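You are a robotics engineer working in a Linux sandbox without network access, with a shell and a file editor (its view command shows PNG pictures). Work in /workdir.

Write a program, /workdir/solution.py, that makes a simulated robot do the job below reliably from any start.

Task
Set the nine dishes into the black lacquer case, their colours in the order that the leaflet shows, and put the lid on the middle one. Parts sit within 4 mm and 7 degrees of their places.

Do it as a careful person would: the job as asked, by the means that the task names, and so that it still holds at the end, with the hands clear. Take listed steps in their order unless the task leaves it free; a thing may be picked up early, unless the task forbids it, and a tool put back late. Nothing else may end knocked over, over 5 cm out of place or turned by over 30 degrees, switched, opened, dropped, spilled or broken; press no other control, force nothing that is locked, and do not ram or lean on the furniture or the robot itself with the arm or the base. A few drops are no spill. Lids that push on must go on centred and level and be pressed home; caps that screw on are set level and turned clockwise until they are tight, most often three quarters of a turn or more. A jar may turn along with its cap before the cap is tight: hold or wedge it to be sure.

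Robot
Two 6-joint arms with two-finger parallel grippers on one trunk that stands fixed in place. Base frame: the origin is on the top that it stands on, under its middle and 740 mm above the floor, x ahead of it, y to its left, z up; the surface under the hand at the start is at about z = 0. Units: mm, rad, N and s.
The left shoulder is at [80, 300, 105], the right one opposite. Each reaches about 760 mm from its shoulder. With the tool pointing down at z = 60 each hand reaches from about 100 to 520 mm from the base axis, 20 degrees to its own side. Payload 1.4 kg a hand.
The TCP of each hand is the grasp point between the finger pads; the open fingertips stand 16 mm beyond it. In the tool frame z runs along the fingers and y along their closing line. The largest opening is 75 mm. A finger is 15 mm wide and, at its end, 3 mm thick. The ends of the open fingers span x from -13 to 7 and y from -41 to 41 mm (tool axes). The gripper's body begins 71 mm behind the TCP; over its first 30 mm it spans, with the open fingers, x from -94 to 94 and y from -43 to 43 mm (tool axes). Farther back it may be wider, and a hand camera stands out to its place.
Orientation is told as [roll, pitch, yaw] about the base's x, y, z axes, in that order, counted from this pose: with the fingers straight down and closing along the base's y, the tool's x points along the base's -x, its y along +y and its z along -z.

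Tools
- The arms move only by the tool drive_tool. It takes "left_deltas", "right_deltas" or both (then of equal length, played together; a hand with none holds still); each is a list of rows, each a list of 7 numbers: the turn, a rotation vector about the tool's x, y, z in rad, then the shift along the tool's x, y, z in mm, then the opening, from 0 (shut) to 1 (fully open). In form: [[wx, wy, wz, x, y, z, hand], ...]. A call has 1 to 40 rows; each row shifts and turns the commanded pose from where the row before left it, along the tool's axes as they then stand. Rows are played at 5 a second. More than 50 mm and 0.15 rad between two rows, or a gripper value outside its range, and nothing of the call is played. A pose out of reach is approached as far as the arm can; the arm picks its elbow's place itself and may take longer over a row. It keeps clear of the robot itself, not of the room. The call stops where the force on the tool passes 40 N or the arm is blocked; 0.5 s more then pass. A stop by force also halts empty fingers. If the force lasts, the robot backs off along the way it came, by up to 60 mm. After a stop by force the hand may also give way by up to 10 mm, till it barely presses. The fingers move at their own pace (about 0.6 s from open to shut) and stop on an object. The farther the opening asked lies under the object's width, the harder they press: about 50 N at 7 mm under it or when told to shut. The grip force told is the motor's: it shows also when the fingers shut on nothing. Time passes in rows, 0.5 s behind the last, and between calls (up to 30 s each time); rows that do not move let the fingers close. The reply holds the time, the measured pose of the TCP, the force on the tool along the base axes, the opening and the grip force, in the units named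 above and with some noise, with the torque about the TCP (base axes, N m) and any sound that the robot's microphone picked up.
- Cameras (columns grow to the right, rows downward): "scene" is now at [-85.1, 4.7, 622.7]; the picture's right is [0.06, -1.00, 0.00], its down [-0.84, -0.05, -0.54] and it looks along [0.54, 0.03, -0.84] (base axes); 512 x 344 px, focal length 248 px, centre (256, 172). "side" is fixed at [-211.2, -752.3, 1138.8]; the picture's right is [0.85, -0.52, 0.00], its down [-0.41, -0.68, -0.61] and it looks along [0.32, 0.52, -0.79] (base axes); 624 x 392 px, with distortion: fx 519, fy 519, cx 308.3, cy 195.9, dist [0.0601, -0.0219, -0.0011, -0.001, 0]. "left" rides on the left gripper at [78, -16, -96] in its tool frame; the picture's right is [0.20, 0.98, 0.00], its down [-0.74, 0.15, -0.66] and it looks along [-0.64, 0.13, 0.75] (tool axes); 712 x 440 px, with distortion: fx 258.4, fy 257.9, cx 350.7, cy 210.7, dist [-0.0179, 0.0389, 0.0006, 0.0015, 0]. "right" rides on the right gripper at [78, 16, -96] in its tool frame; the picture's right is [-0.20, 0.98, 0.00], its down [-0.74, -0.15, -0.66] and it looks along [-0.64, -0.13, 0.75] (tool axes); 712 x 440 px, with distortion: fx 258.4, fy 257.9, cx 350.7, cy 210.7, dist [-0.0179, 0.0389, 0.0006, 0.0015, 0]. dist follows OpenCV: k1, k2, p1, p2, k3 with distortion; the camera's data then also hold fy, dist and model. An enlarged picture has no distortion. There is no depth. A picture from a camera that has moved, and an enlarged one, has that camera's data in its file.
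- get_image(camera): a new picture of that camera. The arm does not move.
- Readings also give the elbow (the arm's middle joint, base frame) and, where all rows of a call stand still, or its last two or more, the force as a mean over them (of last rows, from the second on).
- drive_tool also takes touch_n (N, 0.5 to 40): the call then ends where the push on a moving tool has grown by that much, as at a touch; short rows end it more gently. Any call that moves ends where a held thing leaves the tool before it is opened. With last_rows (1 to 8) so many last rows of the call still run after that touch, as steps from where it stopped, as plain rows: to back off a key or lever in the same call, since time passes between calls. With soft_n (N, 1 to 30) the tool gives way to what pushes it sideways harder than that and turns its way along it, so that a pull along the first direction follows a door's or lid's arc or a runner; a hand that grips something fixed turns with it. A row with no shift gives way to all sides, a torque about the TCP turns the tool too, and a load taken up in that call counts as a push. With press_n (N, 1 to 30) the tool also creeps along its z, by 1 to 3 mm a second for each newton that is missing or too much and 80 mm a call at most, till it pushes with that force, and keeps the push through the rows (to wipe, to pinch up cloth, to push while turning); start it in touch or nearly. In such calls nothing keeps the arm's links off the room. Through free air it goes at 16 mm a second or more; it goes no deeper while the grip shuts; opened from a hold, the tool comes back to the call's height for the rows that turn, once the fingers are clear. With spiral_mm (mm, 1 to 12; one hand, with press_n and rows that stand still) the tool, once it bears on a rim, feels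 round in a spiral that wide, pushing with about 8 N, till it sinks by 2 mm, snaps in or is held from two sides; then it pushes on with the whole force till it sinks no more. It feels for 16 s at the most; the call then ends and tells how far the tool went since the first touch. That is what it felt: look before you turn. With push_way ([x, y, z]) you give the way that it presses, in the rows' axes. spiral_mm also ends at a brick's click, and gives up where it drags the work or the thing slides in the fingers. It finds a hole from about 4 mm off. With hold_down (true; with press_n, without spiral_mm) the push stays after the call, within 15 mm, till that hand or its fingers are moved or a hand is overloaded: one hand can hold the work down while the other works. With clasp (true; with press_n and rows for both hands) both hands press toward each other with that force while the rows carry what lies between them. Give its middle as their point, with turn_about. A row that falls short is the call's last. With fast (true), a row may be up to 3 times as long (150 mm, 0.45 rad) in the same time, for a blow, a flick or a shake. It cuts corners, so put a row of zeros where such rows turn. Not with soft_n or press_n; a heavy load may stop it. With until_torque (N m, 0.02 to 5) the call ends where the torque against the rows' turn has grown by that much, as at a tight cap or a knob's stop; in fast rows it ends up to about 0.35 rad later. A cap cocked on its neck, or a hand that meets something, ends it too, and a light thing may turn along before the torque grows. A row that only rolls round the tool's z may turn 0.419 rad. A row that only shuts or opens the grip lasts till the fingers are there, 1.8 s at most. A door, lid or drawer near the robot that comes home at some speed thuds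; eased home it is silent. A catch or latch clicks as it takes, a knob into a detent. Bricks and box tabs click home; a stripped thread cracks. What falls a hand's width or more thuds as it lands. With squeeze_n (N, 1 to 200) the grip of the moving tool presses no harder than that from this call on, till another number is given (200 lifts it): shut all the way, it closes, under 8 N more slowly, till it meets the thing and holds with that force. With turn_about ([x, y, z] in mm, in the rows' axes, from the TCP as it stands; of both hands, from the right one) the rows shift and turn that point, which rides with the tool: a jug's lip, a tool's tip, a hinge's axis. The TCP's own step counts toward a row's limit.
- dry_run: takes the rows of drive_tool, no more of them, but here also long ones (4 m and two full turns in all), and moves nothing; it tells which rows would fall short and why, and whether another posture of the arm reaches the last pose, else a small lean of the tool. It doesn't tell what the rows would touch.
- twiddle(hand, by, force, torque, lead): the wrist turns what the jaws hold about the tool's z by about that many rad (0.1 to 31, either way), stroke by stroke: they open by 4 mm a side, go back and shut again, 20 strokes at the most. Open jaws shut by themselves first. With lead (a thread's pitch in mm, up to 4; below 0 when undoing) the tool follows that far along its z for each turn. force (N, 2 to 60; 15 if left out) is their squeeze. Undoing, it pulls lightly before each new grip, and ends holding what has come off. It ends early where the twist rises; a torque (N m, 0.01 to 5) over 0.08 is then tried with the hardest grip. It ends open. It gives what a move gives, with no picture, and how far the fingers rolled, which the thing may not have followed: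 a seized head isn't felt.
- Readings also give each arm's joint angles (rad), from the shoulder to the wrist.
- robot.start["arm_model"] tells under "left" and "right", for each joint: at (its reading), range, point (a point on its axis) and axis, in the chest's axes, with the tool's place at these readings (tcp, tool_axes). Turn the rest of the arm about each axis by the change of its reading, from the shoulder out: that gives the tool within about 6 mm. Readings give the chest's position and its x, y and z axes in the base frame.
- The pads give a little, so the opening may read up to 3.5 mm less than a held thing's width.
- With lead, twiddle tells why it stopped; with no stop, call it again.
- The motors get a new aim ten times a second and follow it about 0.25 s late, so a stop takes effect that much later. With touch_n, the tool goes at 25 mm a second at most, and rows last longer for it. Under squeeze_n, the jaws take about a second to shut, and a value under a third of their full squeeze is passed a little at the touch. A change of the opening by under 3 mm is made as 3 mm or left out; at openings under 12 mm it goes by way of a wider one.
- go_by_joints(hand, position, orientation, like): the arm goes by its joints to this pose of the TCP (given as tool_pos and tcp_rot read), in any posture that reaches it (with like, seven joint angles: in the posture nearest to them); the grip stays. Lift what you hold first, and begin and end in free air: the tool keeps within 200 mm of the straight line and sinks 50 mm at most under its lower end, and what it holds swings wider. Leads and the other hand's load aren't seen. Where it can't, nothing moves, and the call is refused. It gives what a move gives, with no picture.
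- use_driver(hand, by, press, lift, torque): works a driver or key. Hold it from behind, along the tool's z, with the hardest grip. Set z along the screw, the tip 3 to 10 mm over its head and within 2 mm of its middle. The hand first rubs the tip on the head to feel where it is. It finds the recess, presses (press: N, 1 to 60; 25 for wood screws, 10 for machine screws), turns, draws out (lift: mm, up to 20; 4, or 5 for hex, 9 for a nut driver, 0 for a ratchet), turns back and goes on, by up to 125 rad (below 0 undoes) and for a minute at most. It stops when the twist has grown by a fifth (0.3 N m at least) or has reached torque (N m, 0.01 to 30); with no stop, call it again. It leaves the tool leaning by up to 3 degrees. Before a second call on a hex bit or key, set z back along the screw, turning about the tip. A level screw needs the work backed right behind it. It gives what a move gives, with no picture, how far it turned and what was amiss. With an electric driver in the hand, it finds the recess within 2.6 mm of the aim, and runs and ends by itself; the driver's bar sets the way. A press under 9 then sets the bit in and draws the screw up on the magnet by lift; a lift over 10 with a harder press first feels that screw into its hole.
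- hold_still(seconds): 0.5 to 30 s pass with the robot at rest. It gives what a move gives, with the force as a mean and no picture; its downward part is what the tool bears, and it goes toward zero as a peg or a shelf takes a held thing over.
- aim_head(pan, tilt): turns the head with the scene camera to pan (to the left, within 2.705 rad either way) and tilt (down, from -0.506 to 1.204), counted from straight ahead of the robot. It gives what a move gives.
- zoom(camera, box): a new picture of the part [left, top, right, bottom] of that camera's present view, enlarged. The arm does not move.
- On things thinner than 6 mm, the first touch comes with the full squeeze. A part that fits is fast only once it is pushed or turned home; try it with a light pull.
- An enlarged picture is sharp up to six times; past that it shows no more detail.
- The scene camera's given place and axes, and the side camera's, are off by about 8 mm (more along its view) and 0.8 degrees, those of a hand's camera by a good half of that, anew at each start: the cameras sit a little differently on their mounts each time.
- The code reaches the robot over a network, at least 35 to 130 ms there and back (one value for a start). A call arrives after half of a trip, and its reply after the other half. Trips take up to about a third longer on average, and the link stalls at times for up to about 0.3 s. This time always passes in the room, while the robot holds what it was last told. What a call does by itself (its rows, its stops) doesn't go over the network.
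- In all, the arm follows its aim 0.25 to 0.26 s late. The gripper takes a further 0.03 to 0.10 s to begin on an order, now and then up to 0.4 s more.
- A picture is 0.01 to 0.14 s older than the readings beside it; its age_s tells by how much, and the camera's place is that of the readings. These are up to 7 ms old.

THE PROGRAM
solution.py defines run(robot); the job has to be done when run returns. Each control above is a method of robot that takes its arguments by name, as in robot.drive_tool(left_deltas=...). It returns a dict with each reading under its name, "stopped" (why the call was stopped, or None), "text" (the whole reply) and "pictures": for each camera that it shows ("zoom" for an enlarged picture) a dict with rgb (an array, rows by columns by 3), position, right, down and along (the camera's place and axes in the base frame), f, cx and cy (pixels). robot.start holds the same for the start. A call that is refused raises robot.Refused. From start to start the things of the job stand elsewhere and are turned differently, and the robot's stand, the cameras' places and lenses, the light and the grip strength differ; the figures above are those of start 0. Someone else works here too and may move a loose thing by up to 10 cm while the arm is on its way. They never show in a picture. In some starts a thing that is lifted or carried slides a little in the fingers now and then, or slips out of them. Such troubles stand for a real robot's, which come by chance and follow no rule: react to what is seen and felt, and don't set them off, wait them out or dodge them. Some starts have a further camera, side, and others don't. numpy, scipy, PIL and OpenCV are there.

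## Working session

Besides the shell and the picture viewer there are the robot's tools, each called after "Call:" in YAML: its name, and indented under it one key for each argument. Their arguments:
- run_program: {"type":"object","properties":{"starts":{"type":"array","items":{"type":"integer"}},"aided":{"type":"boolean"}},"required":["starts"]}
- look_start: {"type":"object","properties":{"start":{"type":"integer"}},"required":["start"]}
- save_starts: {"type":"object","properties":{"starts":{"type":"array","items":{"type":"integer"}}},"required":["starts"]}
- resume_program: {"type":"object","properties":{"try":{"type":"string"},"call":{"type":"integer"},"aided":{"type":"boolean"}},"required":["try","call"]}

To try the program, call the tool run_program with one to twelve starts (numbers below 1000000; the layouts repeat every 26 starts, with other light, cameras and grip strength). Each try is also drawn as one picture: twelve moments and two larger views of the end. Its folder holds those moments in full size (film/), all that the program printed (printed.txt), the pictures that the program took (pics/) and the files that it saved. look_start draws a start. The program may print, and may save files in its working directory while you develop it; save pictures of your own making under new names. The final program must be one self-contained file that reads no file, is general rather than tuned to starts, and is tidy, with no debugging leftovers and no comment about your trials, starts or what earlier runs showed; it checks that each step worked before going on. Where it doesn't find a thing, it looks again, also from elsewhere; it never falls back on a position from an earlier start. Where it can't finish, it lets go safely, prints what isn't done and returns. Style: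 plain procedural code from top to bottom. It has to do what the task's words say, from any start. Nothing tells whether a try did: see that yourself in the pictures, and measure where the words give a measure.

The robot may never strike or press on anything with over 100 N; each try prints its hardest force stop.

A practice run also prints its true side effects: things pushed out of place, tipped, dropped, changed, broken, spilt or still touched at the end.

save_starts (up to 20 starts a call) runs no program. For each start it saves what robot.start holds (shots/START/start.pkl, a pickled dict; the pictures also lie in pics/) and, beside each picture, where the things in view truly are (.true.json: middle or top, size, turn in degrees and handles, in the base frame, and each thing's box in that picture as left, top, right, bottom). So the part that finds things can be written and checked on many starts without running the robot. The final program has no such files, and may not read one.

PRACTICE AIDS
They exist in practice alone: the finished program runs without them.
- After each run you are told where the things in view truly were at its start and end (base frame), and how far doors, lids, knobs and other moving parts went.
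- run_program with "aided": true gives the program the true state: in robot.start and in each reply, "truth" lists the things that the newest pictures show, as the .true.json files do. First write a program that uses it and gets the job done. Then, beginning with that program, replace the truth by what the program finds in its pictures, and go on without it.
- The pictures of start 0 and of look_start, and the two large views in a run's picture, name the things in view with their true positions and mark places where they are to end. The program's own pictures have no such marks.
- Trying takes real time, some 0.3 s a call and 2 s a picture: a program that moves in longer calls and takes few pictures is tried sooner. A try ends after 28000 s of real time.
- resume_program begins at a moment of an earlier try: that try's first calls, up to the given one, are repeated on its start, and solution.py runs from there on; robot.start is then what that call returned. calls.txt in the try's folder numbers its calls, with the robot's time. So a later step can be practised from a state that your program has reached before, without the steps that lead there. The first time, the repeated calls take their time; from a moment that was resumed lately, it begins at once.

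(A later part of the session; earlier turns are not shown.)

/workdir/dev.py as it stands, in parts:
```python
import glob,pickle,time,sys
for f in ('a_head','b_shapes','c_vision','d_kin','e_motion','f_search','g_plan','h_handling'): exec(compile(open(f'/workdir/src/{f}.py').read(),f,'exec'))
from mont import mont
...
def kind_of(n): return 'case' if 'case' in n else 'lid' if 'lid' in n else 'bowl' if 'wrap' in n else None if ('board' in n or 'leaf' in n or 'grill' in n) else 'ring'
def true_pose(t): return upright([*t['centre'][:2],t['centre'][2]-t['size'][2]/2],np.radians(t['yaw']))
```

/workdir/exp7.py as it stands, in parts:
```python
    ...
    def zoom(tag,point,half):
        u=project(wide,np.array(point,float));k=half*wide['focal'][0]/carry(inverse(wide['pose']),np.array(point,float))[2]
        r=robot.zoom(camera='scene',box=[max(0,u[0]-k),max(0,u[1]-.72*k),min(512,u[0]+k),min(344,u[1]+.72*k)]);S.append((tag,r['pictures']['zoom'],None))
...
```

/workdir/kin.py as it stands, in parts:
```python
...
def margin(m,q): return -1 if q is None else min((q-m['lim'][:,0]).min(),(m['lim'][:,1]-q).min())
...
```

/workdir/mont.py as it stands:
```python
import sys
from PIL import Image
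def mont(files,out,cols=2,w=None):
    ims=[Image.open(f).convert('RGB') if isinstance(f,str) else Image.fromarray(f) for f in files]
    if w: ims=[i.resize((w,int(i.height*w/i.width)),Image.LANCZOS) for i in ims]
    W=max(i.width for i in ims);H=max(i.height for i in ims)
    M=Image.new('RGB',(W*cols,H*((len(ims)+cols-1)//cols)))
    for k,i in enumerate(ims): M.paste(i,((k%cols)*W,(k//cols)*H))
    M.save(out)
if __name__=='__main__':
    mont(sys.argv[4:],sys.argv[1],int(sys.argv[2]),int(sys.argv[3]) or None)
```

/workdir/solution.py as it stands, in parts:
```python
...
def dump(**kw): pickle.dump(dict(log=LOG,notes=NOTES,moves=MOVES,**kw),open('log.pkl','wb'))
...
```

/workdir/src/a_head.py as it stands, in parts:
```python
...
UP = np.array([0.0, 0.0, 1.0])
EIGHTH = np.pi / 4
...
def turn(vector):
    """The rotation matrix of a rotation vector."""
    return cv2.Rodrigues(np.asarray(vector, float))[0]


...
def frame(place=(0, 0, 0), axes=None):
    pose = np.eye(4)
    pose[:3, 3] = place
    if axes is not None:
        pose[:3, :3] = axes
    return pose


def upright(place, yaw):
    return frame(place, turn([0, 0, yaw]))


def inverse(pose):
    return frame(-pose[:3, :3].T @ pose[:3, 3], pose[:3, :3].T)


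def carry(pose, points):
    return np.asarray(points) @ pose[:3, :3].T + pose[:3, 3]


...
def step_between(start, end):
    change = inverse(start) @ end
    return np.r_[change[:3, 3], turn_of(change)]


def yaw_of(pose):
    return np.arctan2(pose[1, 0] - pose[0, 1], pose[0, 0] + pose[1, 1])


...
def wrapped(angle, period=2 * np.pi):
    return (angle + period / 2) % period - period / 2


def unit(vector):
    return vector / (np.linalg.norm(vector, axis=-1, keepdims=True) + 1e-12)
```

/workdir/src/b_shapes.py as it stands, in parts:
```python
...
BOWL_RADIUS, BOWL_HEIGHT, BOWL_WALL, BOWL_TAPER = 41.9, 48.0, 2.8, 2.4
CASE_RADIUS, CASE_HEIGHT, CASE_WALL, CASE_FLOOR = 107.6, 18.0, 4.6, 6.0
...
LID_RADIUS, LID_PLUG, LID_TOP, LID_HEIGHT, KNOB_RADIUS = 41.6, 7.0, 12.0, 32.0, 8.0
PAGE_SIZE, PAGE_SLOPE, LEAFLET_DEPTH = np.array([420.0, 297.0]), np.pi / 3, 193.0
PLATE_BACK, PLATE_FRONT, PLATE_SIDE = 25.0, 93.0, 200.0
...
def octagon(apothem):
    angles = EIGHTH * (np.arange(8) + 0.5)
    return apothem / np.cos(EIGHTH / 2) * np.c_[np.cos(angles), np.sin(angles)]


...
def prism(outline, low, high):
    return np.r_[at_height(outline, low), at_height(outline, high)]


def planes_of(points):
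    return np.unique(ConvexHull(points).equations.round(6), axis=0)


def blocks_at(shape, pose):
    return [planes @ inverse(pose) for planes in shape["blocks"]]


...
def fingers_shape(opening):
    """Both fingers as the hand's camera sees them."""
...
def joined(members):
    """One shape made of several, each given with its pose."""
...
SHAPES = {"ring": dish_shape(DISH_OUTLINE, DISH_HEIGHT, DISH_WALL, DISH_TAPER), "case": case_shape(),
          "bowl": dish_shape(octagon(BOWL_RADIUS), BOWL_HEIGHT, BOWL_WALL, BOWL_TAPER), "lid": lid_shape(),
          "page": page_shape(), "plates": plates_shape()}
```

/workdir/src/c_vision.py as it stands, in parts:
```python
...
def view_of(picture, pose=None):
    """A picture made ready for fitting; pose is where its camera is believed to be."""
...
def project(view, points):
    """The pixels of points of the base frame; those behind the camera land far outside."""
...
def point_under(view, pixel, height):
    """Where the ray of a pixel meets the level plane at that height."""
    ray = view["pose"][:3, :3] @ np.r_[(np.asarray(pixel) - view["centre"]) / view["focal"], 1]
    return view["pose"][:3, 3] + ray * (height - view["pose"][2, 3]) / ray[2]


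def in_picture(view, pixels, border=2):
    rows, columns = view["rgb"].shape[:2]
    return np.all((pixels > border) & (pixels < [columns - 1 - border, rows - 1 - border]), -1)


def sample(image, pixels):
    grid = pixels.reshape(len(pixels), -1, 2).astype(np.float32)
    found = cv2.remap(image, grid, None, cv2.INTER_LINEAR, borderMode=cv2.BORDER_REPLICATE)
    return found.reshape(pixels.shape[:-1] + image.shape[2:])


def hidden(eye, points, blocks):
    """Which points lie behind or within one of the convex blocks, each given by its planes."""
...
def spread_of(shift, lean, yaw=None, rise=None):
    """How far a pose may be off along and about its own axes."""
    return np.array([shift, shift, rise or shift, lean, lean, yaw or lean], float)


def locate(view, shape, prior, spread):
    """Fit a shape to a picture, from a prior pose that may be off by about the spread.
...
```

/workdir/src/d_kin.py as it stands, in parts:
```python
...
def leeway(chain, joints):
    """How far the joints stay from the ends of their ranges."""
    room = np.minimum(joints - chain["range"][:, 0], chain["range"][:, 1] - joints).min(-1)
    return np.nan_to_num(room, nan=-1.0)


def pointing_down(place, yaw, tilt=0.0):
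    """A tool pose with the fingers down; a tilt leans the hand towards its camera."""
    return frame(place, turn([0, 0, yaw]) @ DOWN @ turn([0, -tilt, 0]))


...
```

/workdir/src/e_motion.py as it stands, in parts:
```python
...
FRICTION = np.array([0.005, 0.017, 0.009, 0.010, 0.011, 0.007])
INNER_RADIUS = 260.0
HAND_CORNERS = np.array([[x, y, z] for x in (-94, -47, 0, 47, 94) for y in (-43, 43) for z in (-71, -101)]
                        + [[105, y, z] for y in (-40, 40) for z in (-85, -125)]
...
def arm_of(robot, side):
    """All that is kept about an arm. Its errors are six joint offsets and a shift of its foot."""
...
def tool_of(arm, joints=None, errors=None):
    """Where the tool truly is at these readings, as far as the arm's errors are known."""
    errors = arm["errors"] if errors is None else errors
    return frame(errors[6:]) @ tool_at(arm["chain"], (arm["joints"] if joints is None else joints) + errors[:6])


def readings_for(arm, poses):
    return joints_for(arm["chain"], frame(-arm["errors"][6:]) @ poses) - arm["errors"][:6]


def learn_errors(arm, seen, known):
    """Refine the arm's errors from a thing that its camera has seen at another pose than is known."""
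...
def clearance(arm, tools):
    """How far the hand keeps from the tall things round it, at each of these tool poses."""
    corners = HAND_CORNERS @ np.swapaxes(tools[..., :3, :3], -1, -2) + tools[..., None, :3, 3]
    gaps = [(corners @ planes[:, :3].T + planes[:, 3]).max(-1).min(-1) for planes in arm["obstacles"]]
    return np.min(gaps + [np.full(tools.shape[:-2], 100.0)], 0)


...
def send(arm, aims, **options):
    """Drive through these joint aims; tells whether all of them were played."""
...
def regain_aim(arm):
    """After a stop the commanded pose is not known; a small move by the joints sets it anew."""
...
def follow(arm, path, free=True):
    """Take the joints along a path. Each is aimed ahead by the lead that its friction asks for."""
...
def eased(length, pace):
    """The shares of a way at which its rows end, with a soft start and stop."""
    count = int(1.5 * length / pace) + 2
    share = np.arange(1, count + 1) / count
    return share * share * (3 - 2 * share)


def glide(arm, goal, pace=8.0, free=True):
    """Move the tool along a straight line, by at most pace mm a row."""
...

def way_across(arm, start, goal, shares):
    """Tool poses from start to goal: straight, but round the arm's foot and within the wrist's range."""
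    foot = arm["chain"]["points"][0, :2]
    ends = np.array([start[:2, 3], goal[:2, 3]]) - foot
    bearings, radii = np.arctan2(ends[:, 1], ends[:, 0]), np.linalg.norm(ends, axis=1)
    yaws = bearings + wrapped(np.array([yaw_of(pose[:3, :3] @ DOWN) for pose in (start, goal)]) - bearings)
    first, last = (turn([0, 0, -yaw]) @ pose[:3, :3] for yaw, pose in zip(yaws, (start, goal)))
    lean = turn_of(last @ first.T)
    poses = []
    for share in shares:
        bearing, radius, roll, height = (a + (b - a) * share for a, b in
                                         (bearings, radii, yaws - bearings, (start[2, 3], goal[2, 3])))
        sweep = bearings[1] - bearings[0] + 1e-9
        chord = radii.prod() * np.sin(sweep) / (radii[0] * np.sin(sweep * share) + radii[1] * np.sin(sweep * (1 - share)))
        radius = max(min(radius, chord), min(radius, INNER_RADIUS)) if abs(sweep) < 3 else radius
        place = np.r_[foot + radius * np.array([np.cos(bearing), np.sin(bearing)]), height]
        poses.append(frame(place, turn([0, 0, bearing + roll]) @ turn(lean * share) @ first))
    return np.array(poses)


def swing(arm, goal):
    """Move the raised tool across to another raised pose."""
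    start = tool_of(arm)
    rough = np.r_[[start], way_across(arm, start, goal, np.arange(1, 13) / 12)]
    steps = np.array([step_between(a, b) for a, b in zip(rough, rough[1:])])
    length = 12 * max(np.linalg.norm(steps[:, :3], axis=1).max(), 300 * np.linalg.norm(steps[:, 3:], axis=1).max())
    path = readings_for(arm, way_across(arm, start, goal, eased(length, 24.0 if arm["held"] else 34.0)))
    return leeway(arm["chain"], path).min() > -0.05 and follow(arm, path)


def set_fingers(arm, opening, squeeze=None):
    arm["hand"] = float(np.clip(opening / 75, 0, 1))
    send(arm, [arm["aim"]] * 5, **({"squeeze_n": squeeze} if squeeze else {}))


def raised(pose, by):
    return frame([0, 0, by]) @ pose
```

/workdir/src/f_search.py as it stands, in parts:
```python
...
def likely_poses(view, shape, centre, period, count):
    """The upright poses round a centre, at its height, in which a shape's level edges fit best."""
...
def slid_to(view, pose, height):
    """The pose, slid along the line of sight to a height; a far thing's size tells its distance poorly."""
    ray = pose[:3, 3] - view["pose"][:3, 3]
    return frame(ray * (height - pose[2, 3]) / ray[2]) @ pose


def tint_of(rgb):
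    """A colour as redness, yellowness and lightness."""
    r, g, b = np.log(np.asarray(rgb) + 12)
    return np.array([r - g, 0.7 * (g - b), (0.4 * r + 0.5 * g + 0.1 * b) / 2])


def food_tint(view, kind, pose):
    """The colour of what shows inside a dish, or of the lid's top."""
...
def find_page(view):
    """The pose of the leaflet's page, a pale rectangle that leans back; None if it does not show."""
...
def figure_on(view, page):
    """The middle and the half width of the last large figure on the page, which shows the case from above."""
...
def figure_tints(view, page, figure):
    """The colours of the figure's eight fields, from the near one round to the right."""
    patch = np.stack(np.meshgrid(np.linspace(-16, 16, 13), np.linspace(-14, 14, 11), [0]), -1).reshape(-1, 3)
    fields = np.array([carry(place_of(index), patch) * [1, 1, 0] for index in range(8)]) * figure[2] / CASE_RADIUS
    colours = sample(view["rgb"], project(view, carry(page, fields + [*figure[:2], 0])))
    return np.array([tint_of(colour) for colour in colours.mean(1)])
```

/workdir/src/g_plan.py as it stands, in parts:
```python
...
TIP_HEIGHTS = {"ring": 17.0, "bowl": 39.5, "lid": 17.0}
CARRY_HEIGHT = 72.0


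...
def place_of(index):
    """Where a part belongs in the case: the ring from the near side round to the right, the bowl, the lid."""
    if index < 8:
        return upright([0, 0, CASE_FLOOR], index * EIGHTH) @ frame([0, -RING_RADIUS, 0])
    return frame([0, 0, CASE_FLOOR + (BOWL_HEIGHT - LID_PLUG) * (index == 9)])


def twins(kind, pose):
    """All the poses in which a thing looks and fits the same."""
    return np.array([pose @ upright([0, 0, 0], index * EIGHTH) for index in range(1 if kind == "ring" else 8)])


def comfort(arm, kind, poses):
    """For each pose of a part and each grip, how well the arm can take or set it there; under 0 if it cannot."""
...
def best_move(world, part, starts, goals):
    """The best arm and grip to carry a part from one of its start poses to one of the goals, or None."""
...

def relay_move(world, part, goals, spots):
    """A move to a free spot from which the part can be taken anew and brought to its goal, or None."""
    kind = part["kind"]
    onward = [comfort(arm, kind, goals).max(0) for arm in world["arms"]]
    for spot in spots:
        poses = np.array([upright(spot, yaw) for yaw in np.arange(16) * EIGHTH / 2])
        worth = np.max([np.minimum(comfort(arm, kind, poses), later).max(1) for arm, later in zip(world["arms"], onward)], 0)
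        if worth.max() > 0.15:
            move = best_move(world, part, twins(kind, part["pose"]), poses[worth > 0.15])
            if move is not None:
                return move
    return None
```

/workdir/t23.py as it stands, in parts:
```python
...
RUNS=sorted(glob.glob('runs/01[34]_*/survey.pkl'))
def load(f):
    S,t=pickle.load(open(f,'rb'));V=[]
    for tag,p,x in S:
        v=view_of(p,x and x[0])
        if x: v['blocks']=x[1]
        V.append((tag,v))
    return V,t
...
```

```bash
cd /workdir && cp -r src src_old2 && python3 - <<'EOF'
import re
p='src/e_motion.py';s=open(p).read()
s=s.replace('''def way_across(arm, start, goal, shares):
    """Tool poses from start to goal: straight, but round the arm's foot and within the wrist's range."""''','''def way_across(arm, start, goal, shares, bulge):
    """Tool poses from start to goal: straight but for a bulge, round the arm's foot and within the wrist's range."""''')
s=s.replace('''        place = np.r_[foot + radius * np.array([np.cos(bearing), np.sin(bearing)]), height]
''','''        radius += bulge * np.sin(np.pi * share)
        place = np.r_[foot + radius * np.array([np.cos(bearing), np.sin(bearing)]), height]
''')
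a=s.index('def swing(');b=s.index('def set_fingers')
s=s[:a]+'''def swing(arm, goal):
    """Move the raised tool across to another raised pose, on the way that best keeps off the tall things."""
    start = tool_of(arm)
    ways = {bulge: way_across(arm, start, goal, np.linspace(0, 1, 17), bulge) for bulge in (0, -30, 30, -70, 70)}
    bulge = max(ways, key=lambda bulge: min(clearance(arm, ways[bulge]).min(), 20,
                                            500 * (leeway(arm["chain"], readings_for(arm, ways[bulge])).min() + 0.04))
                - abs(bulge) / 30)
    steps = np.array([step_between(a, b) for a, b in zip(ways[bulge], ways[bulge][1:])])
    length = 16 * max(np.linalg.norm(steps[:, :3], axis=1).max(), 300 * np.linalg.norm(steps[:, 3:], axis=1).max())
    path = readings_for(arm, way_across(arm, start, goal, eased(length, 24.0 if arm["held"] else 34.0), bulge))
    return leeway(arm["chain"], path).min() > -0.05 and follow(arm, path)


'''+s[b:]
s+='''

def lift_clear(arm):
    """Raise the hand till its fingers, or what they hold, pass over the dishes."""
    tool = tool_of(arm)
    low = (tool @ inverse(arm["grip"]))[2, 3] if arm["held"] else tool[2, 3] - 16
    if low < CARRY_HEIGHT - 8:
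        glide(arm, raised(tool, CARRY_HEIGHT + 8 * (arm["held"] is None) - low))


def aside(arm, bearing, radius, tilt):
    """A raised tool pose at a distance from the arm's foot; the bearing counts from ahead to the arm's own side."""
    bearing *= 1 if arm["side"] == "left" else -1
    place = arm["chain"]["points"][0] * [1, 1, 0] + [radius * np.cos(bearing), radius * np.sin(bearing), 135]
    return pointing_down(place, bearing, tilt)


def park(arm):
    """Take the empty hand out of the way and out of the scene camera's sight."""
    goal = aside(arm, 1.9, 350, 0.3)
    if np.linalg.norm(tool_of(arm)[:3, 3] - goal[:3, 3]) > 40:
        lift_clear(arm)
        arm["hand"] = 1.0
        swing(arm, goal)
    if arm["adrift"]:
        regain_aim(arm)
'''
s=s.replace("INNER_RADIUS = 260.0\n","INNER_RADIUS, CARRY_HEIGHT = 260.0, 72.0\n")
open(p,'w').write(s)
p='src/g_plan.py';s=open(p).read()
s=s.replace("CARRY_HEIGHT = 72.0\n","")
s=s.replace('''def relay_move(world, part, goals, spots):''','''def poses_on(spot):
    return np.array([upright(spot, yaw) for yaw in np.arange(16) * EIGHTH / 2])


def relay_move(world, part, goals, spots):''')
s=s.replace('''        poses = np.array([upright(spot, yaw) for yaw in np.arange(16) * EIGHTH / 2])
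        worth''','''        poses = poses_on(spot)
        worth''')
open(p,'w').write(s)
p='src/f_search.py';s=open(p).read()
if not s.endswith('\n\n\n'): open(p,'w').write(s.rstrip('\n')+'\n\n\n')
EOF
cat > src/h_handling.py <<'EOF'
# ---------------------------------------------------------------- looking with a hand's camera

def calibrate_camera(arm):
    """Find how the hand's camera truly sits from where the fingers show in its picture."""
    picture = arm["robot"].get_image(camera=arm["side"])["pictures"][arm["side"]]
    view = view_of(picture, arm["mount"])
    pose, quality, _ = locate(view, fingers_shape(arm["opening"]), np.eye(4), spread_of(4.5, 0.007))
    if quality > 0.7:
        arm["mount"] = inverse(pose) @ arm["mount"]
    return quality > 0.7


def hand_view(arm):
    picture = arm["robot"].get_image(camera=arm["side"])["pictures"][arm["side"]]
    tool = tool_of(arm)
    view = view_of(picture, tool @ arm["mount"])
    view["blocks"] = [planes_of(carry(tool, solid)) for solid in fingers_shape(arm["opening"])["solids"]]
    return view


def behind(view, shape, pose):
    """The view with one more thing that may hide others."""
    return view | {"blocks": view["blocks"] + blocks_at(shape, pose)}


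def sight(view, shape, prior, spreads):
    """A thing's pose in a view, sought ever wider round the prior; None where it does not show."""
    for spread in spreads:
        pose, quality, _ = locate(view, shape, prior, spread)
        if quality > 0.47 + 0.014 * spread[0]:
            return pose
    return None


def filled_case(world, without=None):
    """The case with all that sits in it, as one shape."""
    return joined([(SHAPES["case"], np.eye(4))] + [(SHAPES[part["kind"]], part["seat"]) for part in world["parts"]
                                                   if part["seat"] is not None and part is not without])


def looks_like(world, part, tint):
    """Whether a colour is nearer to this part's than, by a margin, to that of any other of its kind."""
    own, *others = (np.linalg.norm(tint - other["tint"]) for other in [part] + world["parts"] if other["kind"] == part["kind"])
    return own < min(min(others) + 0.1, 0.6)


def grips_right(arm):
    """Whether the fingers stand as far apart as the held part is wide."""
    width = WIDTHS[arm["held"]["kind"]]
    return abs(arm["opening"] - width) < min(4, 0.7 * width)


def look_at_held(arm, view):
    """Measure anew how the part lies in the fingers, since it may slide; tells whether it is still there."""
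    shape, tool = SHAPES[arm["held"]["kind"]], tool_of(arm)
    before = tool @ inverse(arm["grip"])
    near, far = (locate(view, shape, before, np.array(spread))
                 for spread in ([1.5, 0.7, 1.5, 0.03, 0.03, 0.015], [6, 1, 6, 0.04, 0.15, 0.04]))
    pose, quality, _ = far if far[1] > near[1] + 0.06 else near
    if quality < 0.35 or not grips_right(arm):
        return False
    arm["grip"] = inverse(pose) @ tool
    return True


def look_into_case(world, arm, case, spreads):
    """The case's pose as the hand's camera sees it past the held part; None if either is missing."""
    view = hand_view(arm)
    held = behind(view, SHAPES[arm["held"]["kind"]], tool_of(arm) @ inverse(arm["grip"]))
    case = sight(held, filled_case(world), case, spreads)
    if case is None or not look_at_held(arm, behind(view, filled_case(world), case)):
        return None
    return case


# ---------------------------------------------------------------- taking and placing

WIDTHS = {"ring": 56.5, "bowl": 2.6, "lid": 16.0}
OPENINGS = {"ring": 75.0, "bowl": 20.0, "lid": 45.0}
HOVER = {"ring": 29.0, "bowl": 19.0, "lid": 28.0}
STAGES = {"ring": [(46, 2.6), (19, 2.2), (7, 1.5), (-2, 1.7)], "bowl": [(46, 2.6), (22, 2.4), (7, 1.3), (-2, 1.5)],
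          "lid": [(13, 1.2), (-4, 2.0)]}
SQUEEZE = 45


def carried(pose):
    """A part's pose, raised to where it passes over the others."""
    return raised(pose, max(CARRY_HEIGHT - pose[2, 3], 28))


def corner_miss(kind, pose, goal):
    """How far the corners of a part's foot stand sideways from where they should."""
    foot = SHAPES[kind]["hull"] * [1, 1, 0]
    return np.linalg.norm((carry(pose, foot) - carry(goal, foot))[:, :2], axis=1).max()


def take(world, arm, part, pose, grip):
    """Grip a part and lift it; tells whether the hand holds it."""
    kind, shape = part["kind"], SHAPES[part["kind"]]
    arm["hand"] = OPENINGS[kind] / 75
    if not swing(arm, raised(carried(pose), -10) @ grip):
        return False
    others, nearby = filled_case(world), inverse(pose) @ world["case"]
    view = behind(hand_view(arm), others, pose @ nearby)
    seen = sight(view, shape, pose, [spread_of(8, 0.06), spread_of(16, 0.12)])
    tint = None if seen is None else food_tint(view, kind, seen)
    if seen is None or (tint is not None and not looks_like(world, part, tint)):
        return False
    pose = learn_errors(arm, seen, pose)
    for above, limit in ((HOVER[kind], 3.0), (0, 2.0)):
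        for _ in range(3):
            glide(arm, pose @ frame([0, 0, above]) @ grip)
            pose = sight(behind(hand_view(arm), others, pose @ nearby), shape, pose, [spread_of(3, 0.03), spread_of(8, 0.1)])
            if pose is None:
                return False
            miss = np.linalg.norm(step_between(pose @ frame([0, 0, above]) @ grip, tool_of(arm))[:3])
            if miss < limit:
                break
        if miss > 2.5 * limit:
            return False
    set_fingers(arm, 0, SQUEEZE)
    arm["held"], arm["grip"] = part, inverse(pose) @ tool_of(arm)
    if not grips_right(arm):
        let_go(arm)
        return False
    glide(arm, carried(pose) @ arm["grip"], 12.0)
    return look_at_held(arm, hand_view(arm))


def let_go(arm):
    """Ease off, open the fingers and draw the hand up from the part."""
    part = arm["held"]
    part["pose"] = tool_of(arm) @ inverse(arm["grip"])
    send(arm, [arm["joints"] + arm["lead"].mean(0)] * 2)
    set_fingers(arm, max(WIDTHS[part["kind"]] + 13, arm["opening"] + 8))
    arm["held"] = None
    glide(arm, raised(tool_of(arm), HOVER[part["kind"]] + 8))


def set_down(arm, pose):
    """Stand the held part on a free spot of the table or of a board; tells whether the hand got there."""
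    if not swing(arm, carried(pose) @ arm["grip"]):
        return False
    look_at_held(arm, hand_view(arm))
    glide(arm, raised(pose, 22) @ arm["grip"])
    for above in (6, 0, -6, -12, -18):
        glide(arm, raised(pose, above) @ arm["grip"], 4.0, False)
        if (tool_of(arm) @ inverse(arm["grip"]))[2, 3] > pose[2, 3] + above + 5:
            break
    let_go(arm)
    return True


def set_in(world, arm, place):
    """Lower the held part into its place, lining it up on the way; gives the pose in the case where it is left, or None."""
    kind = arm["held"]["kind"]
    if not swing(arm, carried(world["case"] @ place) @ arm["grip"]):
        return None
    case = look_into_case(world, arm, world["case"], [spread_of(6, 0.03), spread_of(14, 0.07)])
    if case is None:
        return None
    case = learn_errors(arm, case, world["case"])
    stage, last = 0, len(STAGES[kind]) - 1
    for attempt in range(24):
        above, limit = STAGES[kind][stage]
        glide(arm, case @ raised(place, above) @ arm["grip"], 5.0, stage < last)
        case = look_into_case(world, arm, case, [spread_of(1.5, 0.012), spread_of(5, 0.03)])
        if case is None:
            return None
        now = inverse(case) @ tool_of(arm) @ inverse(arm["grip"])
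        lined_up = corner_miss(kind, now, place) < limit * (1 + attempt / 20)
        height = now[2, 3] - place[2, 3]
        if stage == last and lined_up and height < 2 + attempt / 15:
            break
        if stage == last or height > above + 6:
            stage = max(stage - 1, 0)
        elif lined_up:
            stage += 1
    else:
        return None
    let_go(arm)
    view = hand_view(arm)
    case = sight(behind(view, SHAPES[kind], case @ now), filled_case(world), case, [spread_of(2, 0.015), spread_of(5, 0.03)])
    if case is None:
        return now
    pose = sight(behind(view, filled_case(world), case), SHAPES[kind], case @ now, [spread_of(2, 0.03), spread_of(5, 0.1)])
    return now if pose is None else inverse(case) @ pose


EOF
cat > src/i_survey.py <<'EOF'
# ---------------------------------------------------------------- surveying the table

HEAD_AIMS = [(0.0, 0.92), (0.25, 0.8), (-0.25, 0.8)]
COUNTS = {"ring": 8, "bowl": 1, "lid": 1}
STAND_HEIGHT = 7.0
FAIR, CLEAR = 0.7, 0.84


def scene_view(world):
    view = view_of(world["robot"].get_image(camera="scene")["pictures"]["scene"])
    return view | {"pose": view["pose"] @ world["mount"]}


def close_view(world, middle, half_width):
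    """An enlarged picture of the scene camera round a point."""
    wide = world["wide"]
    half = half_width * wide["focal"][0] / carry(inverse(wide["pose"]), middle)[2] * np.array([1, 0.68])
    centre = np.clip(project(wide, middle), half, wide["rgb"].shape[1::-1] - half)
    reply = world["robot"].zoom(camera="scene", box=np.r_[centre - half, centre + half].round(1).clip(0).tolist())
    return view_of(reply["pictures"]["zoom"], wide["pose"])


def aim_head(world, pan, tilt):
    world["robot"].aim_head(pan=pan, tilt=tilt)
    world["wide"] = scene_view(world)


def calibrate_head(world):
    """Find how the scene camera truly sits: the arms' plates are known, and the case stands level with them."""
    wide = world["wide"]
    told = wide["pose"]
    pose, quality, _ = locate(wide, joined([(SHAPES["plates"], inverse(told))]), told, spread_of(8, 0.014, rise=12))
    if quality > FAIR:
        wide["pose"] = told @ inverse(pose) @ told
    middle = np.array([290.0, 0, 0])
    case = case_in(world, close_view(world, middle, 260), middle)
    if case is not None and quality > FAIR:
        pivot = frame([(PLATE_BACK + PLATE_FRONT) / 2, 0, 0])
        pitch = turn([0, case[2, 3] / (case[0, 3] - pivot[0, 3]), 0])
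        wide["pose"] = pivot @ frame(axes=pitch) @ inverse(pivot) @ wide["pose"]
    world["mount"] = inverse(told) @ wide["pose"]


def lookouts(world, first=None):
    """Views that together cover the table, each with the point round which to search it. The last are the hands'."""
    if first is not None:
        yield close_view(world, first + 20 * UP, 150), first * [1, 1, 0]
    for y in (380, -380, 0):
        middle = np.array([280.0, y, 0])
        yield close_view(world, middle, 270), middle
    arms = sorted(world["arms"], key=lambda arm: 0 if first is None else -first[1] * arm["chain"]["points"][0, 1])
    for bearing, radius in ((1.1, 200), (0.6, 200), (1.5, 170), (0, 200), (-0.7, 200), (0.8, 330), (0.3, 330)):
        for arm in arms:
            goal = aside(arm, bearing, radius, 0)
            if clearance(arm, goal) > 20 and swing(arm, goal):
                view = hand_view(arm)
                yield view, point_under(view, view["centre"] * [1, 0.6], 0)


def case_in(world, view, centre):
    """The case's pose in a view, turned as little as may be from how it was known; None if it does not show."""
    shape, best, merit = filled_case(world), None, FAIR - 0.1
    for guess in likely_poses(view, shape, centre, 2 * np.pi, 8):
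        pose, quality, _ = locate(view, shape, guess, spread_of(5, 0.02, 0.05, 8))
        quality -= 0.04 * abs(wrapped(yaw_of(pose) - yaw_of(world["case"])))
        if quality > merit:
            best, merit = pose, quality
    return best


def find_case(world):
    """Find where the case stands now; gives the view in which it shows, or None."""
    for view, centre in lookouts(world, world["case"][:3, 3]):
        pose, quality, _ = locate(view, filled_case(world), world["case"], spread_of(3, 0.02, 0.03, 6))
        if quality < CLEAR - 0.04:
            pose = case_in(world, view, centre)
        if pose is not None:
            world["case"] = upright(slid_to(view, pose, 0)[:3, 3], yaw_of(pose))
            return view
    return None


def sighting(world, view, kind, guess):
    """A part of this kind near a guessed pose, with its colour and how clearly it shows; or None."""
    shape = SHAPES[kind]
    view = behind(view, filled_case(world), world["case"])
    pose, quality, _ = locate(view, shape, guess, spread_of(5, 0.1, 0.08, 6))
    rim = carry(pose, shape["hull"][len(shape["hull"]) // 2:])
    tint = food_tint(view, kind, pose)
    covered = hidden(view["pose"][:3, 3], rim, view["blocks"]).sum()
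    if quality < FAIR or tint is None or covered > 1 or not in_picture(view, project(view, rim)).all():
        return None
    if kind == "lid" and tint[2] > tint_of(np.percentile(view["rgb"], 75, (0, 1)))[2] - 0.35:
        return None
    pose = slid_to(view, pose, guess[2, 3])
    if hidden(pose[:3, 3] + 400 * UP, pose[None, :3, 3] + 5 * UP, [world["leaflet"]])[0]:
        return None
    return {"kind": kind, "pose": pose, "quality": quality - 0.08 * covered, "tint": tint}


def sightings(world, kinds, first=None):
    """The loose parts of these kinds that have shown so far, the clearest first; anew after each lookout."""
    seen = []
    taken = [world["case"] @ part["seat"] for part in world["parts"] if part["seat"] is not None and part["kind"] in kinds]
    for view, centre in lookouts(world, None if first is None else first[:3, 3]):
        for kind in kinds:
            guesses = likely_poses(view, SHAPES[kind], centre + STAND_HEIGHT * UP, 2 * np.pi if kind == "ring" else EIGHTH,
                                   2 * COUNTS[kind] + 1)
            seen += [sighting(world, view, kind, guess) for guess in guesses + [first] * (first is not None)]
        kept = []
        for thing in sorted(filter(None, seen), key=lambda thing: -thing["quality"]):
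            if all(np.linalg.norm((thing["pose"] - pose)[:2, 3]) > 42 for pose in taken + [other["pose"] for other in kept]):
                kept.append(thing)
        yield kept


def find_all_parts(world):
    """The eight ring dishes, the bowl and the lid, in lists by kind; None if one of them does not show."""
    for seen in sightings(world, list(COUNTS)):
        found = {kind: [thing for thing in seen if thing["kind"] == kind][:count] for kind, count in COUNTS.items()}
        complete = all(len(found[kind]) == count for kind, count in COUNTS.items())
        if complete and all(thing["quality"] > CLEAR for things in found.values() for thing in things):
            break
    return found if complete else None


def find_part(world, part):
    """Find where a part stands now, by its shape and colour; tells whether it shows."""
    for seen in sightings(world, [part["kind"]], part["pose"]):
        found = [thing for thing in seen if looks_like(world, part, thing["tint"])]
        if found and found[0]["quality"] > CLEAR - 0.04:
            break
    if found:
        part["pose"] = found[0]["pose"]
    return bool(found)


def read_leaflet(world):
    """The colours that the leaflet shows round the ring, or None. It also notes the room that the leaflet takes."""
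    for index, aim in enumerate(HEAD_AIMS):
        if index:
            aim_head(world, *aim)
        page = find_page(world["wide"])
        if page is None:
            continue
        view = close_view(world, carry(page, [0, PAGE_SIZE[1] / 2, 0]), 270)
        page = locate(view, SHAPES["page"], page, spread_of(3, 0.01))[0]
        figure = figure_on(view, page)
        if figure is None:
            continue
        tints = figure_tints(close_view(world, carry(page, [*figure[:2], 0]), 120), page, figure)
        corners = carry(page, SHAPES["page"]["hull"])
        world["leaflet"] = planes_of(np.r_[corners, corners[:2] + LEAFLET_DEPTH * unit(page[:3, 1] * [1, 1, 0])])
        if index:
            aim_head(world, *HEAD_AIMS[0])
        return tints
    return None


def in_leaflet_order(dishes, printed):
    """The dishes in the order of the printed colours. Print is duller, so each set is measured against its own range."""
    seen, printed = ((tints - tints.mean(0)) / tints.std(0) for tints in (np.array([dish["tint"] for dish in dishes]), printed))
    return [dishes[index] for index in linear_sum_assignment(((printed[:, None] - seen) ** 2).sum(2))[1]]


def free_spots(world, part):
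    """Bare spots of the table or of a board with room for a part and the fingers, the nearest to the part first."""
    view = scene_view(world)
    grid = np.stack(np.meshgrid(np.arange(40, 500, 2.5), np.arange(-500, 501, 2.5), [4], indexing="ij"), -1)[:, :, 0]
    tone = cv2.GaussianBlur(sample(view["tone"], project(view, grid)), (0, 0), 1.2)
    marked = np.linalg.norm(np.gradient(tone, axis=(0, 1)), axis=(0, 3)) > 4
    room = 2.5 * cv2.distanceTransform(np.uint8(~marked), cv2.DIST_L2, 5)
    spots = grid[::8, ::8][room[::8, ::8] > 52]
    keep = (spots[:, 0] > 110) & (spots[:, 0] < 430) & (np.abs(spots[:, 1]) < 430)
    keep &= (spots[:, 0] > 230) | (np.abs(spots[:, 1]) < 200)
    keep &= np.linalg.norm(spots - world["case"][:3, 3], axis=1) > CASE_RADIUS + 70
    for other in world["parts"]:
        if other is not part and other["seat"] is None:
            keep &= np.linalg.norm(spots - other["pose"][:3, 3], axis=1) > 110
    return sorted(spots[keep], key=lambda spot: np.linalg.norm(spot - part["pose"][:3, 3]))


EOF
cat > src/j_main.py <<'EOF'
# ---------------------------------------------------------------- the job

ROUNDS = 36


def place_for(world, part):
    """Where a part is to sit, in the case's frame; the lid goes where the bowl truly is."""
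    if part["kind"] == "lid":
        return raised(world["parts"][8]["seat"], BOWL_HEIGHT - LID_PLUG)
    return place_of(part["index"])


def sits_well(pose, place, limit):
    miss = step_between(place, pose)
    return np.linalg.norm(miss[:2]) < limit and abs(miss[2]) < limit + 0.5 and np.linalg.norm(miss[3:]) < 0.025 * limit


def check_seats(world, view):
    """Give up the seat of a part that no longer sits in its place and that the fingers can still get at."""
    seated = [part for part in world["parts"] if part["seat"] is not None]
    for part in seated:
        if part["kind"] == seated[-1]["kind"]:
            shape, rim = SHAPES[part["kind"]], frame(SHAPES[part["kind"]]["hull"][-1] * UP)
            case = locate(view, filled_case(world), world["case"], spread_of(3, 0.02, 0.03, 6))[0]
            place = min(twins(part["kind"], place_for(world, part)), key=lambda twin: np.abs(twin - part["seat"]).sum())
            pose, quality, _ = locate(behind(view, filled_case(world, part), case), shape, case @ part["seat"],
                                      spread_of(2.5, 0.04, 0.04, 3))
            pose = inverse(case) @ slid_to(view, pose @ rim, (case @ place @ rim)[2, 3]) @ inverse(rim)
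            part["pose"] = world["case"] @ pose
            if quality < 0.5 or not sits_well(pose, place, 4.0 + 0.5 * part["settings"]):
                part["seat"] = None


def put_aside(world, move):
    """Stand the held part, which cannot go into the case now, on a free spot or else back where it was."""
    arm, part = move["arm"], move["arm"]["held"]
    lift_clear(arm)
    if arm["opening"] > WIDTHS[part["kind"]] - 8:
        for spot in free_spots(world, part):
            worth = comfort(arm, part["kind"], poses_on(spot))[:, move["index"]]
            if worth.max() > 0.15 and set_down(arm, poses_on(spot)[worth.argmax()]):
                return
        if set_down(arm, move["start"]):
            return
    let_go(arm)


def bring(world, part):
    """One go at a part: into its place, or to a spot from where it can get there. False if no arm has a way."""
    kind = part["kind"]
    goals = twins(kind, world["case"] @ place_for(world, part))
    direct = best_move(world, part, twins(kind, part["pose"]), goals)
    move = direct or relay_move(world, part, goals, free_spots(world, part))
    if move is None:
        return False
    arm, place = move["arm"], inverse(world["case"]) @ move["goal"]
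    done = take(world, arm, part, move["start"], move["grip"])
    if done and direct:
        pose = set_in(world, arm, place)
        done = pose is not None and sits_well(pose, place, 2.6 + 0.3 * part["settings"])
        if pose is not None:
            part["pose"], part["settings"] = world["case"] @ pose, part["settings"] + 1
        if done:
            part["seat"] = upright([*pose[:2, 3], place[2, 3]], yaw_of(pose))
    elif done:
        done = set_down(arm, move["goal"])
    if not done:
        part["failed"].append((arm["side"], move["index"]))
    if arm["held"]:
        put_aside(world, move)
    park(arm)
    return True


def park_both(world):
    for arm in world["arms"]:
        park(arm)


def get_ready(world):
    """Calibrate the cameras, read the leaflet and find the things; gives what is amiss, or None."""
    for arm in world["arms"]:
        calibrated = calibrate_camera(arm)
        park(arm)
        if not calibrated:
            calibrate_camera(arm)
    aim_head(world, *HEAD_AIMS[0])
    calibrate_head(world)
    printed = read_leaflet(world)
    if printed is None:
        return "the leaflet cannot be read"
    for arm, other in zip(world["arms"], world["arms"][::-1]):
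        feet = (octagon(45) + [30, 0], octagon(55) + other["chain"]["points"][0, :2])
        arm["obstacles"] = [world["leaflet"]] + [planes_of(prism(foot, 0, 400)) for foot in feet]
    if find_case(world) is None:
        return "the case is not to be seen"
    park_both(world)
    found = find_all_parts(world)
    if found is None:
        return "not all the dishes and the lid are to be seen"
    names = [f"ring dish {number}" for number in range(1, 9)] + ["the middle dish", "the lid"]
    for index, thing in enumerate(in_leaflet_order(found["ring"], printed) + found["bowl"] + found["lid"]):
        world["parts"].append(thing | {"name": names[index], "index": index, "seat": None, "failed": [], "settings": 0})
    return None


def fill_case(world):
    """Set the parts in, in their order, and check the case after each; gives what is amiss, or None."""
    for _ in range(ROUNDS):
        park_both(world)
        view = find_case(world)
        if view is None:
            return "the case is not to be seen"
        check_seats(world, view)
        part = next((part for part in world["parts"] if part["seat"] is None), None)
        if part is None:
            return None
        park_both(world)
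        if not find_part(world, part):
            return f"{part['name']} is not to be seen standing upright"
        park_both(world)
        if not bring(world, part):
            return f"no arm can bring {part['name']} to its place"
    return "too many goes went wrong"


def run(robot):
    world = {"robot": robot, "arms": [arm_of(robot, side) for side in ("left", "right")], "parts": [],
             "mount": np.eye(4), "case": upright([310, 0, 0], -np.pi / 2)}
    try:
        amiss = get_ready(world) or fill_case(world)
        park_both(world)
    except robot.Refused as refusal:
        amiss = f"the robot refused a call ({refusal})"
    if amiss:
        left = [part["name"] for part in world["parts"] if part["seat"] is None] or ["everything"]
        print(f"Not done: {amiss}. Still to be set in: {', '.join(left)}.")
    else:
        print("Done: the nine dishes are in the case and the lid is on the middle one.")
EOF
sed -i "s/'h_handling')/'h_handling','i_survey','j_main')/" dev.py; python3 -c "import dev"
```

```text
(no output)
```

```bash
cd /workdir && python3 - <<'EOF'
def sub(p,*pairs):
    s=open(p).read()
    for a,b in pairs:
        assert s.count(a)==1,(p,a,s.count(a))
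        s=s.replace(a,b)
    open(p,'w').write(s)
sub('src/h_handling.py',
('''def looks_like(world, part, tint):
    """Whether a colour is nearer to this part's than, by a margin, to that of any other of its kind."""
    own, *others = (np.linalg.norm(tint - other["tint"]) for other in [part] + world["parts"] if other["kind"] == part["kind"])
    return own < min(min(others) + 0.1, 0.6)
''','''def looks_like(world, part, tint, margin):
    """Whether no other part of the same kind has a colour that is nearer to this one by the margin."""
    nearest = min(np.linalg.norm(tint - other["tint"]) for other in world["parts"] if other["kind"] == part["kind"])
    return np.linalg.norm(tint - part["tint"]) < nearest + margin
'''),
("not looks_like(world, part, tint))","not looks_like(world, part, tint, 0.25))"),
("raised(carried(pose), -10) @ grip","raised(pose, max(CARRY_HEIGHT - 10 - pose[2, 3], 42)) @ grip"),
('''def set_down(arm, pose):
    """Stand the held part on a free spot of the table or of a board; tells whether the hand got there."""
    if not swing(arm, carried(pose) @ arm["grip"]):
        return False
    look_at_held(arm, hand_view(arm))
    glide(arm, raised(pose, 22) @ arm["grip"])
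    for above in (6, 0, -6, -12, -18):
        glide(arm, raised(pose, above) @ arm["grip"], 4.0, False)
        if (tool_of(arm) @ inverse(arm["grip"]))[2, 3] > pose[2, 3] + above + 5:
            break
    let_go(arm)
    return True
''','''def lower_onto(arm, pose):
    """Lower the held part towards a pose, step by step till something bears it, and let go."""
    for above in (48, 36, 24, 14, 6, 0, -6, -12, -18):
        glide(arm, raised(pose, above) @ arm["grip"], 5.0, False)
        if (tool_of(arm) @ inverse(arm["grip"]))[2, 3] > pose[2, 3] + above + 5 + max(above, 0) / 6:
            break
    let_go(arm)


def set_down(arm, pose):
    """Stand the held part on a free spot of the table or of a board; tells whether the hand got there."""
    if not swing(arm, carried(pose) @ arm["grip"]) or not look_at_held(arm, hand_view(arm)):
        return False
    lower_onto(arm, pose)
    return True
'''))
sub('src/i_survey.py',
("first + 20 * UP, 150)","first + 20 * UP, 170)"),
('''    view = behind(view, filled_case(world), world["case"])
''','''    view = behind(view, filled_case(world), world["case"])
    view["blocks"].append(world["leaflet"])
'''),
('''    pose = slid_to(view, pose, guess[2, 3])
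    if hidden(pose[:3, 3] + 400 * UP, pose[None, :3, 3] + 5 * UP, [world["leaflet"]])[0]:
        return None
''','''    if abs(pose[2, 3] - guess[2, 3]) < 22:
        pose = slid_to(view, pose, guess[2, 3])
'''),
('''if looks_like(world, part, thing["tint"])]''','''
                 if looks_like(world, part, thing["tint"], 0.05) and np.linalg.norm(thing["tint"] - part["tint"]) < 0.55]'''),
("thing in seen \n","thing in seen\n"))
s=open('src/j_main.py').read()
a=s.index('def check_seats');b=s.index('def bring(')
s=s[:a]+'''def check_seats(world, view):
    """Give up the seat of a part that no longer sits in its place and that the fingers can still get at."""
    inside = [part for part in world["parts"]
              if part["seat"] is not None or np.linalg.norm((part["pose"] - world["case"])[:2, 3]) < CASE_RADIUS]
    case = locate(view, filled_case(world), world["case"], spread_of(3, 0.02, 0.03, 6))[0]
    for part in inside:
        if part["seat"] is None or part["kind"] != inside[-1]["kind"]:
            continue
        shape = SHAPES[part["kind"]]
        rim = frame(shape["hull"][-1] * UP)
        place = min(twins(part["kind"], place_for(world, part)), key=lambda twin: np.abs(twin - part["seat"]).sum())
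        pose, quality, _ = locate(behind(view, filled_case(world, part), case), shape, case @ part["seat"],
                                  spread_of(2.5, 0.04, 0.04, 3))
        pose = inverse(case) @ slid_to(view, pose @ rim, (case @ place @ rim)[2, 3]) @ inverse(rim)
        part["pose"] = world["case"] @ pose
        if quality < 0.5 or not sits_well(pose, place, 3.4 + 0.5 * part["settings"]):
            part["seat"] = None


def put_aside(world, move):
    """Stand the held part, which cannot go into the case now, on a free spot or else back where it was."""
    arm, part = move["arm"], move["arm"]["held"]
    if arm["opening"] < WIDTHS[part["kind"]] - 8:
        arm["held"] = None
        return
    lift_clear(arm)
    refuges = []
    for spot in free_spots(world, part):
        worth = comfort(arm, part["kind"], poses_on(spot))[:, move["index"]]
        if worth.max() > 0.15:
            refuges.append(poses_on(spot)[worth.argmax()])
            break
    for pose in refuges + [move["start"]]:
        if swing(arm, carried(pose) @ arm["grip"]):
            break
    else:
        pose = frame(tool_of(arm)[:3, 3] * [1, 1, 0], (tool_of(arm) @ inverse(arm["grip"]))[:3, :3])
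    lower_onto(arm, pose)


'''+s[b:]
open('src/j_main.py','w').write(s)
EOF
cat > devlog2.py <<'EOF'

import pickle,time
LOG=[];NOTES=[];MOVES=[];STATE={'truth':None,'clock':0,'w':None};OUT=[]
NAMES=['carrot dish','cucumber dish','egg yolk dish','beef dish','egg white dish','pepper dish','mushroom dish','radish dish','wheat wrap dish','inlaid lid']
def tp(t): return upright([*t['centre'][:2],t['centre'][2]-t['size'][2]/2],np.radians(t['yaw']))
def say(*a): OUT.append(f"{STATE['clock']:.0f} L{len(LOG)} "+' '.join(str(np.round(x,2).tolist()) if isinstance(x,(np.ndarray,float,np.floating)) else str(x) for x in a))
def TT(): return {x['name']:x for x in STATE['truth'] or []}
def true_rel(i):
    t=TT();name=NAMES[i]
    if name not in t or 'lacquer case' not in t: return ''
    s=step_between(tp(t['lacquer case'])@place_of(i),tp(t[name]))
    return f"T {s[:3].round(1).tolist()} tilt {t[name]['tilt']} yaw {np.degrees(wrapped(s[5],EIGHTH)):.0f}"
_locate=locate
def locate(view,shape,prior,spread):
    r=_locate(view,shape,prior,spread)
    LOG.append(dict(pic=view.get('pic'),pose=view['pose'],blocks=view['blocks'],shape=next((k for k,s in SHAPES.items() if s is shape),shape),prior=prior,spread=spread,r=r,note=len(NOTES),truth=STATE['truth']))
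    return r
_view_of=view_of
def view_of(picture,pose=None): return _view_of(picture,pose)|{'pic':picture}
_follow=follow
def follow(arm,path,free=True):
    q0=arm['joints'];r=_follow(arm,path,free)
    MOVES.append(dict(side=arm['side'],q0=q0,path=path,q=arm['joints'],aim=arm['aim'],free=free,ok=r,held=bool(arm['held']),lead=arm['lead'].copy(),note=len(NOTES),opening=arm['opening']))
    if not r: say('STOPPED',arm['side'],tool_of(arm)[:3,3])
    return r
def wrap(name,f):
    g=globals()[name]
    def h(*a,**k):
        r=g(*a,**k);f(r,*a,**k);return r
    globals()[name]=h
def terr(p):
    t=TT().get(NAMES[p['index']]);return '' if t is None else (p['pose']-tp(t))[:3,3].round().tolist()
wrap('glide',lambda r,arm,*a,**k: r or say('  glide FAILED'))
wrap('swing',lambda r,arm,*a,**k: r or say('  swing FAILED'))
wrap('hand_view',lambda r,arm:0)
wrap('calibrate_camera',lambda r,arm:say('calib',arm['side'],LOG[-1]['r'][1]))
wrap('find_all_parts',lambda r,w:say('all',r and np.array([t['quality'] for v in r.values() for t in v])))
wrap('get_ready',lambda r,w:say('ready',r,[terr(p) for p in w['parts']]))
wrap('find_case',lambda r,w:say('case',r is not None,w['case'][:3,3],np.degrees(yaw_of(w['case'])),LOG[-1]['r'][1]))
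wrap('find_part',lambda r,w,p:say('find',NAMES[p['index']],r,p['pose'][:3,3],terr(p)))
wrap('best_move',lambda r,w,p,*a:say(' move',r and (r['arm']['side'],r['index'],round(float(r['merit']),2))))
wrap('looks_like',lambda r,w,p,t,m: m>.2 and say('  tint',r,np.linalg.norm(t-p['tint'])))
wrap('take',lambda r,w,a,p,pose,g:say(' take',r if r else 'FAILED',a['opening'],*((step_between(g,a['grip'])*[1,1,1,57,57,57],) if r else ())))
def _held(r,a,v):
    if not r: say('  held LOST',a['opening'],LOG[-2]['r'][1],LOG[-1]['r'][1])
    elif LOG[-1]['r'][1]>LOG[-2]['r'][1]+.06: say('  SLID',step_between(LOG[-1]['prior'],LOG[-1]['r'][0])*[1,1,1,57,57,57],LOG[-2]['r'][1],LOG[-1]['r'][1])
wrap('look_at_held',_held)
def _look(r,w,a,c,s):
    if r is None: say('  look FAILED');return
    p=a['held'];now=inverse(r)@tool_of(a)@inverse(a['grip']);pl=min(twins(p['kind'],place_for(w,p)),key=lambda t:np.abs(t-now)[:3,:3].sum())
    say('   at',(step_between(pl,now)*[1,1,1,57,57,57]).round(1),round(corner_miss(p['kind'],now,pl),1),'q',LOG[-3]['r'][1],LOG[-2]['r'][1],true_rel(p['index']))
wrap('look_into_case',_look)
_set_in=set_in
def set_in(w,a,place):
    p=a['held'];r=_set_in(w,a,place)
    say(' left',NAMES[p['index']],'FAILED' if r is None else (step_between(place,r)*[1,1,1,57,57,57]).round(1),true_rel(p['index']));return r
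wrap('sits_well',lambda r,pose,place,l: r or say('  NOT WELL',step_between(place,pose)*[1,1,1,57,57,57],l))
wrap('lower_onto',lambda r,a,pose:say(' lowered',pose[:3,3],tool_of(a)[:3,3]))
wrap('free_spots',lambda r,w,p:say(' spots',len(r)))
wrap('put_aside',lambda r,w,m:say(' PUT ASIDE'))
_cs=check_seats
def check_seats(w,v):
    STATE['w']=w;b=[p['seat'] is not None for p in w['parts']];_cs(w,v)
    for p,x in zip(w['parts'],b):
        if x and p['seat'] is None: say('SEAT DROPPED',NAMES[p['index']],true_rel(p['index']))
class Spy:
    def __init__(s,r): s.r=r;s.start=r.start;s.Refused=r.Refused;STATE['truth']=r.start.get('truth')
    def __getattr__(s,n):
        def f(**k):
            x=getattr(s.r,n)(**k);STATE['clock']=x.get('clock',STATE['clock'])
            if x.get('pictures') and 'truth' in x: STATE['truth']=list((TT()|{t['name']:t for t in x['truth']}).values())
            if x.get('stopped'): say('STOP',n,x['stopped'])
            if 'ound' in x['text'] or 'heard' in x['text']: say('SOUND',[l for l in x['text'].split('\n') if 'ound' in l or 'heard' in l])
            return x
        return f
_run=run
def run(robot):
    robot=Spy(robot)
    try:
        _run(robot);robot.get_image(camera='scene')
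        for i in range(10): say('END',NAMES[i],true_rel(i))
    finally:
        open('log.txt','w').write('\n'.join(OUT)+'\n');pickle.dump(dict(log=LOG,notes=NOTES,moves=MOVES),open('log.pkl','wb'))
EOF
cat > mk.sh <<'EOF'
#!/bin/bash
cd /workdir; cat src/[a-j]_*.py "$@" > solution.py; python3 -c "import ast;ast.parse(open('solution.py').read())"
EOF
chmod +x mk.sh; ./mk.sh devlog2.py
cat > t33.py <<'EOF'
from t23 import *
np.set_printoptions(precision=2,suppress=True,linewidth=200)
FIX=pickle.load(open('FIX.pkl','rb'));ims=[]
for f in RUNS[1:7]:
    V,t=load(f);W=dict(V);w=W['wide'];w['pose']=FIX[f]@w['pose']
    import dev;dev.scene_view=lambda world:w
    parts=[dict(pose=true_pose(x),seat=None) for n,x in t.items() if kind_of(n) in('ring','bowl','lid')]
    world=dict(case=true_pose(t['lacquer case']),parts=parts);sp=free_spots(world,parts[0]);print(len(sp))
    im=cv2.resize(np.uint8(w['rgb']),None,fx=1.5,fy=1.5)
    for s in sp: cv2.circle(im,tuple(np.int32(project(w,s)*1.5)),2,(0,255,255),-1)
    ims.append(im[150:])
mont(ims,'m1.png',2)
EOF
python3 t33.py
```

```text
5
2
1
23
2
17
```

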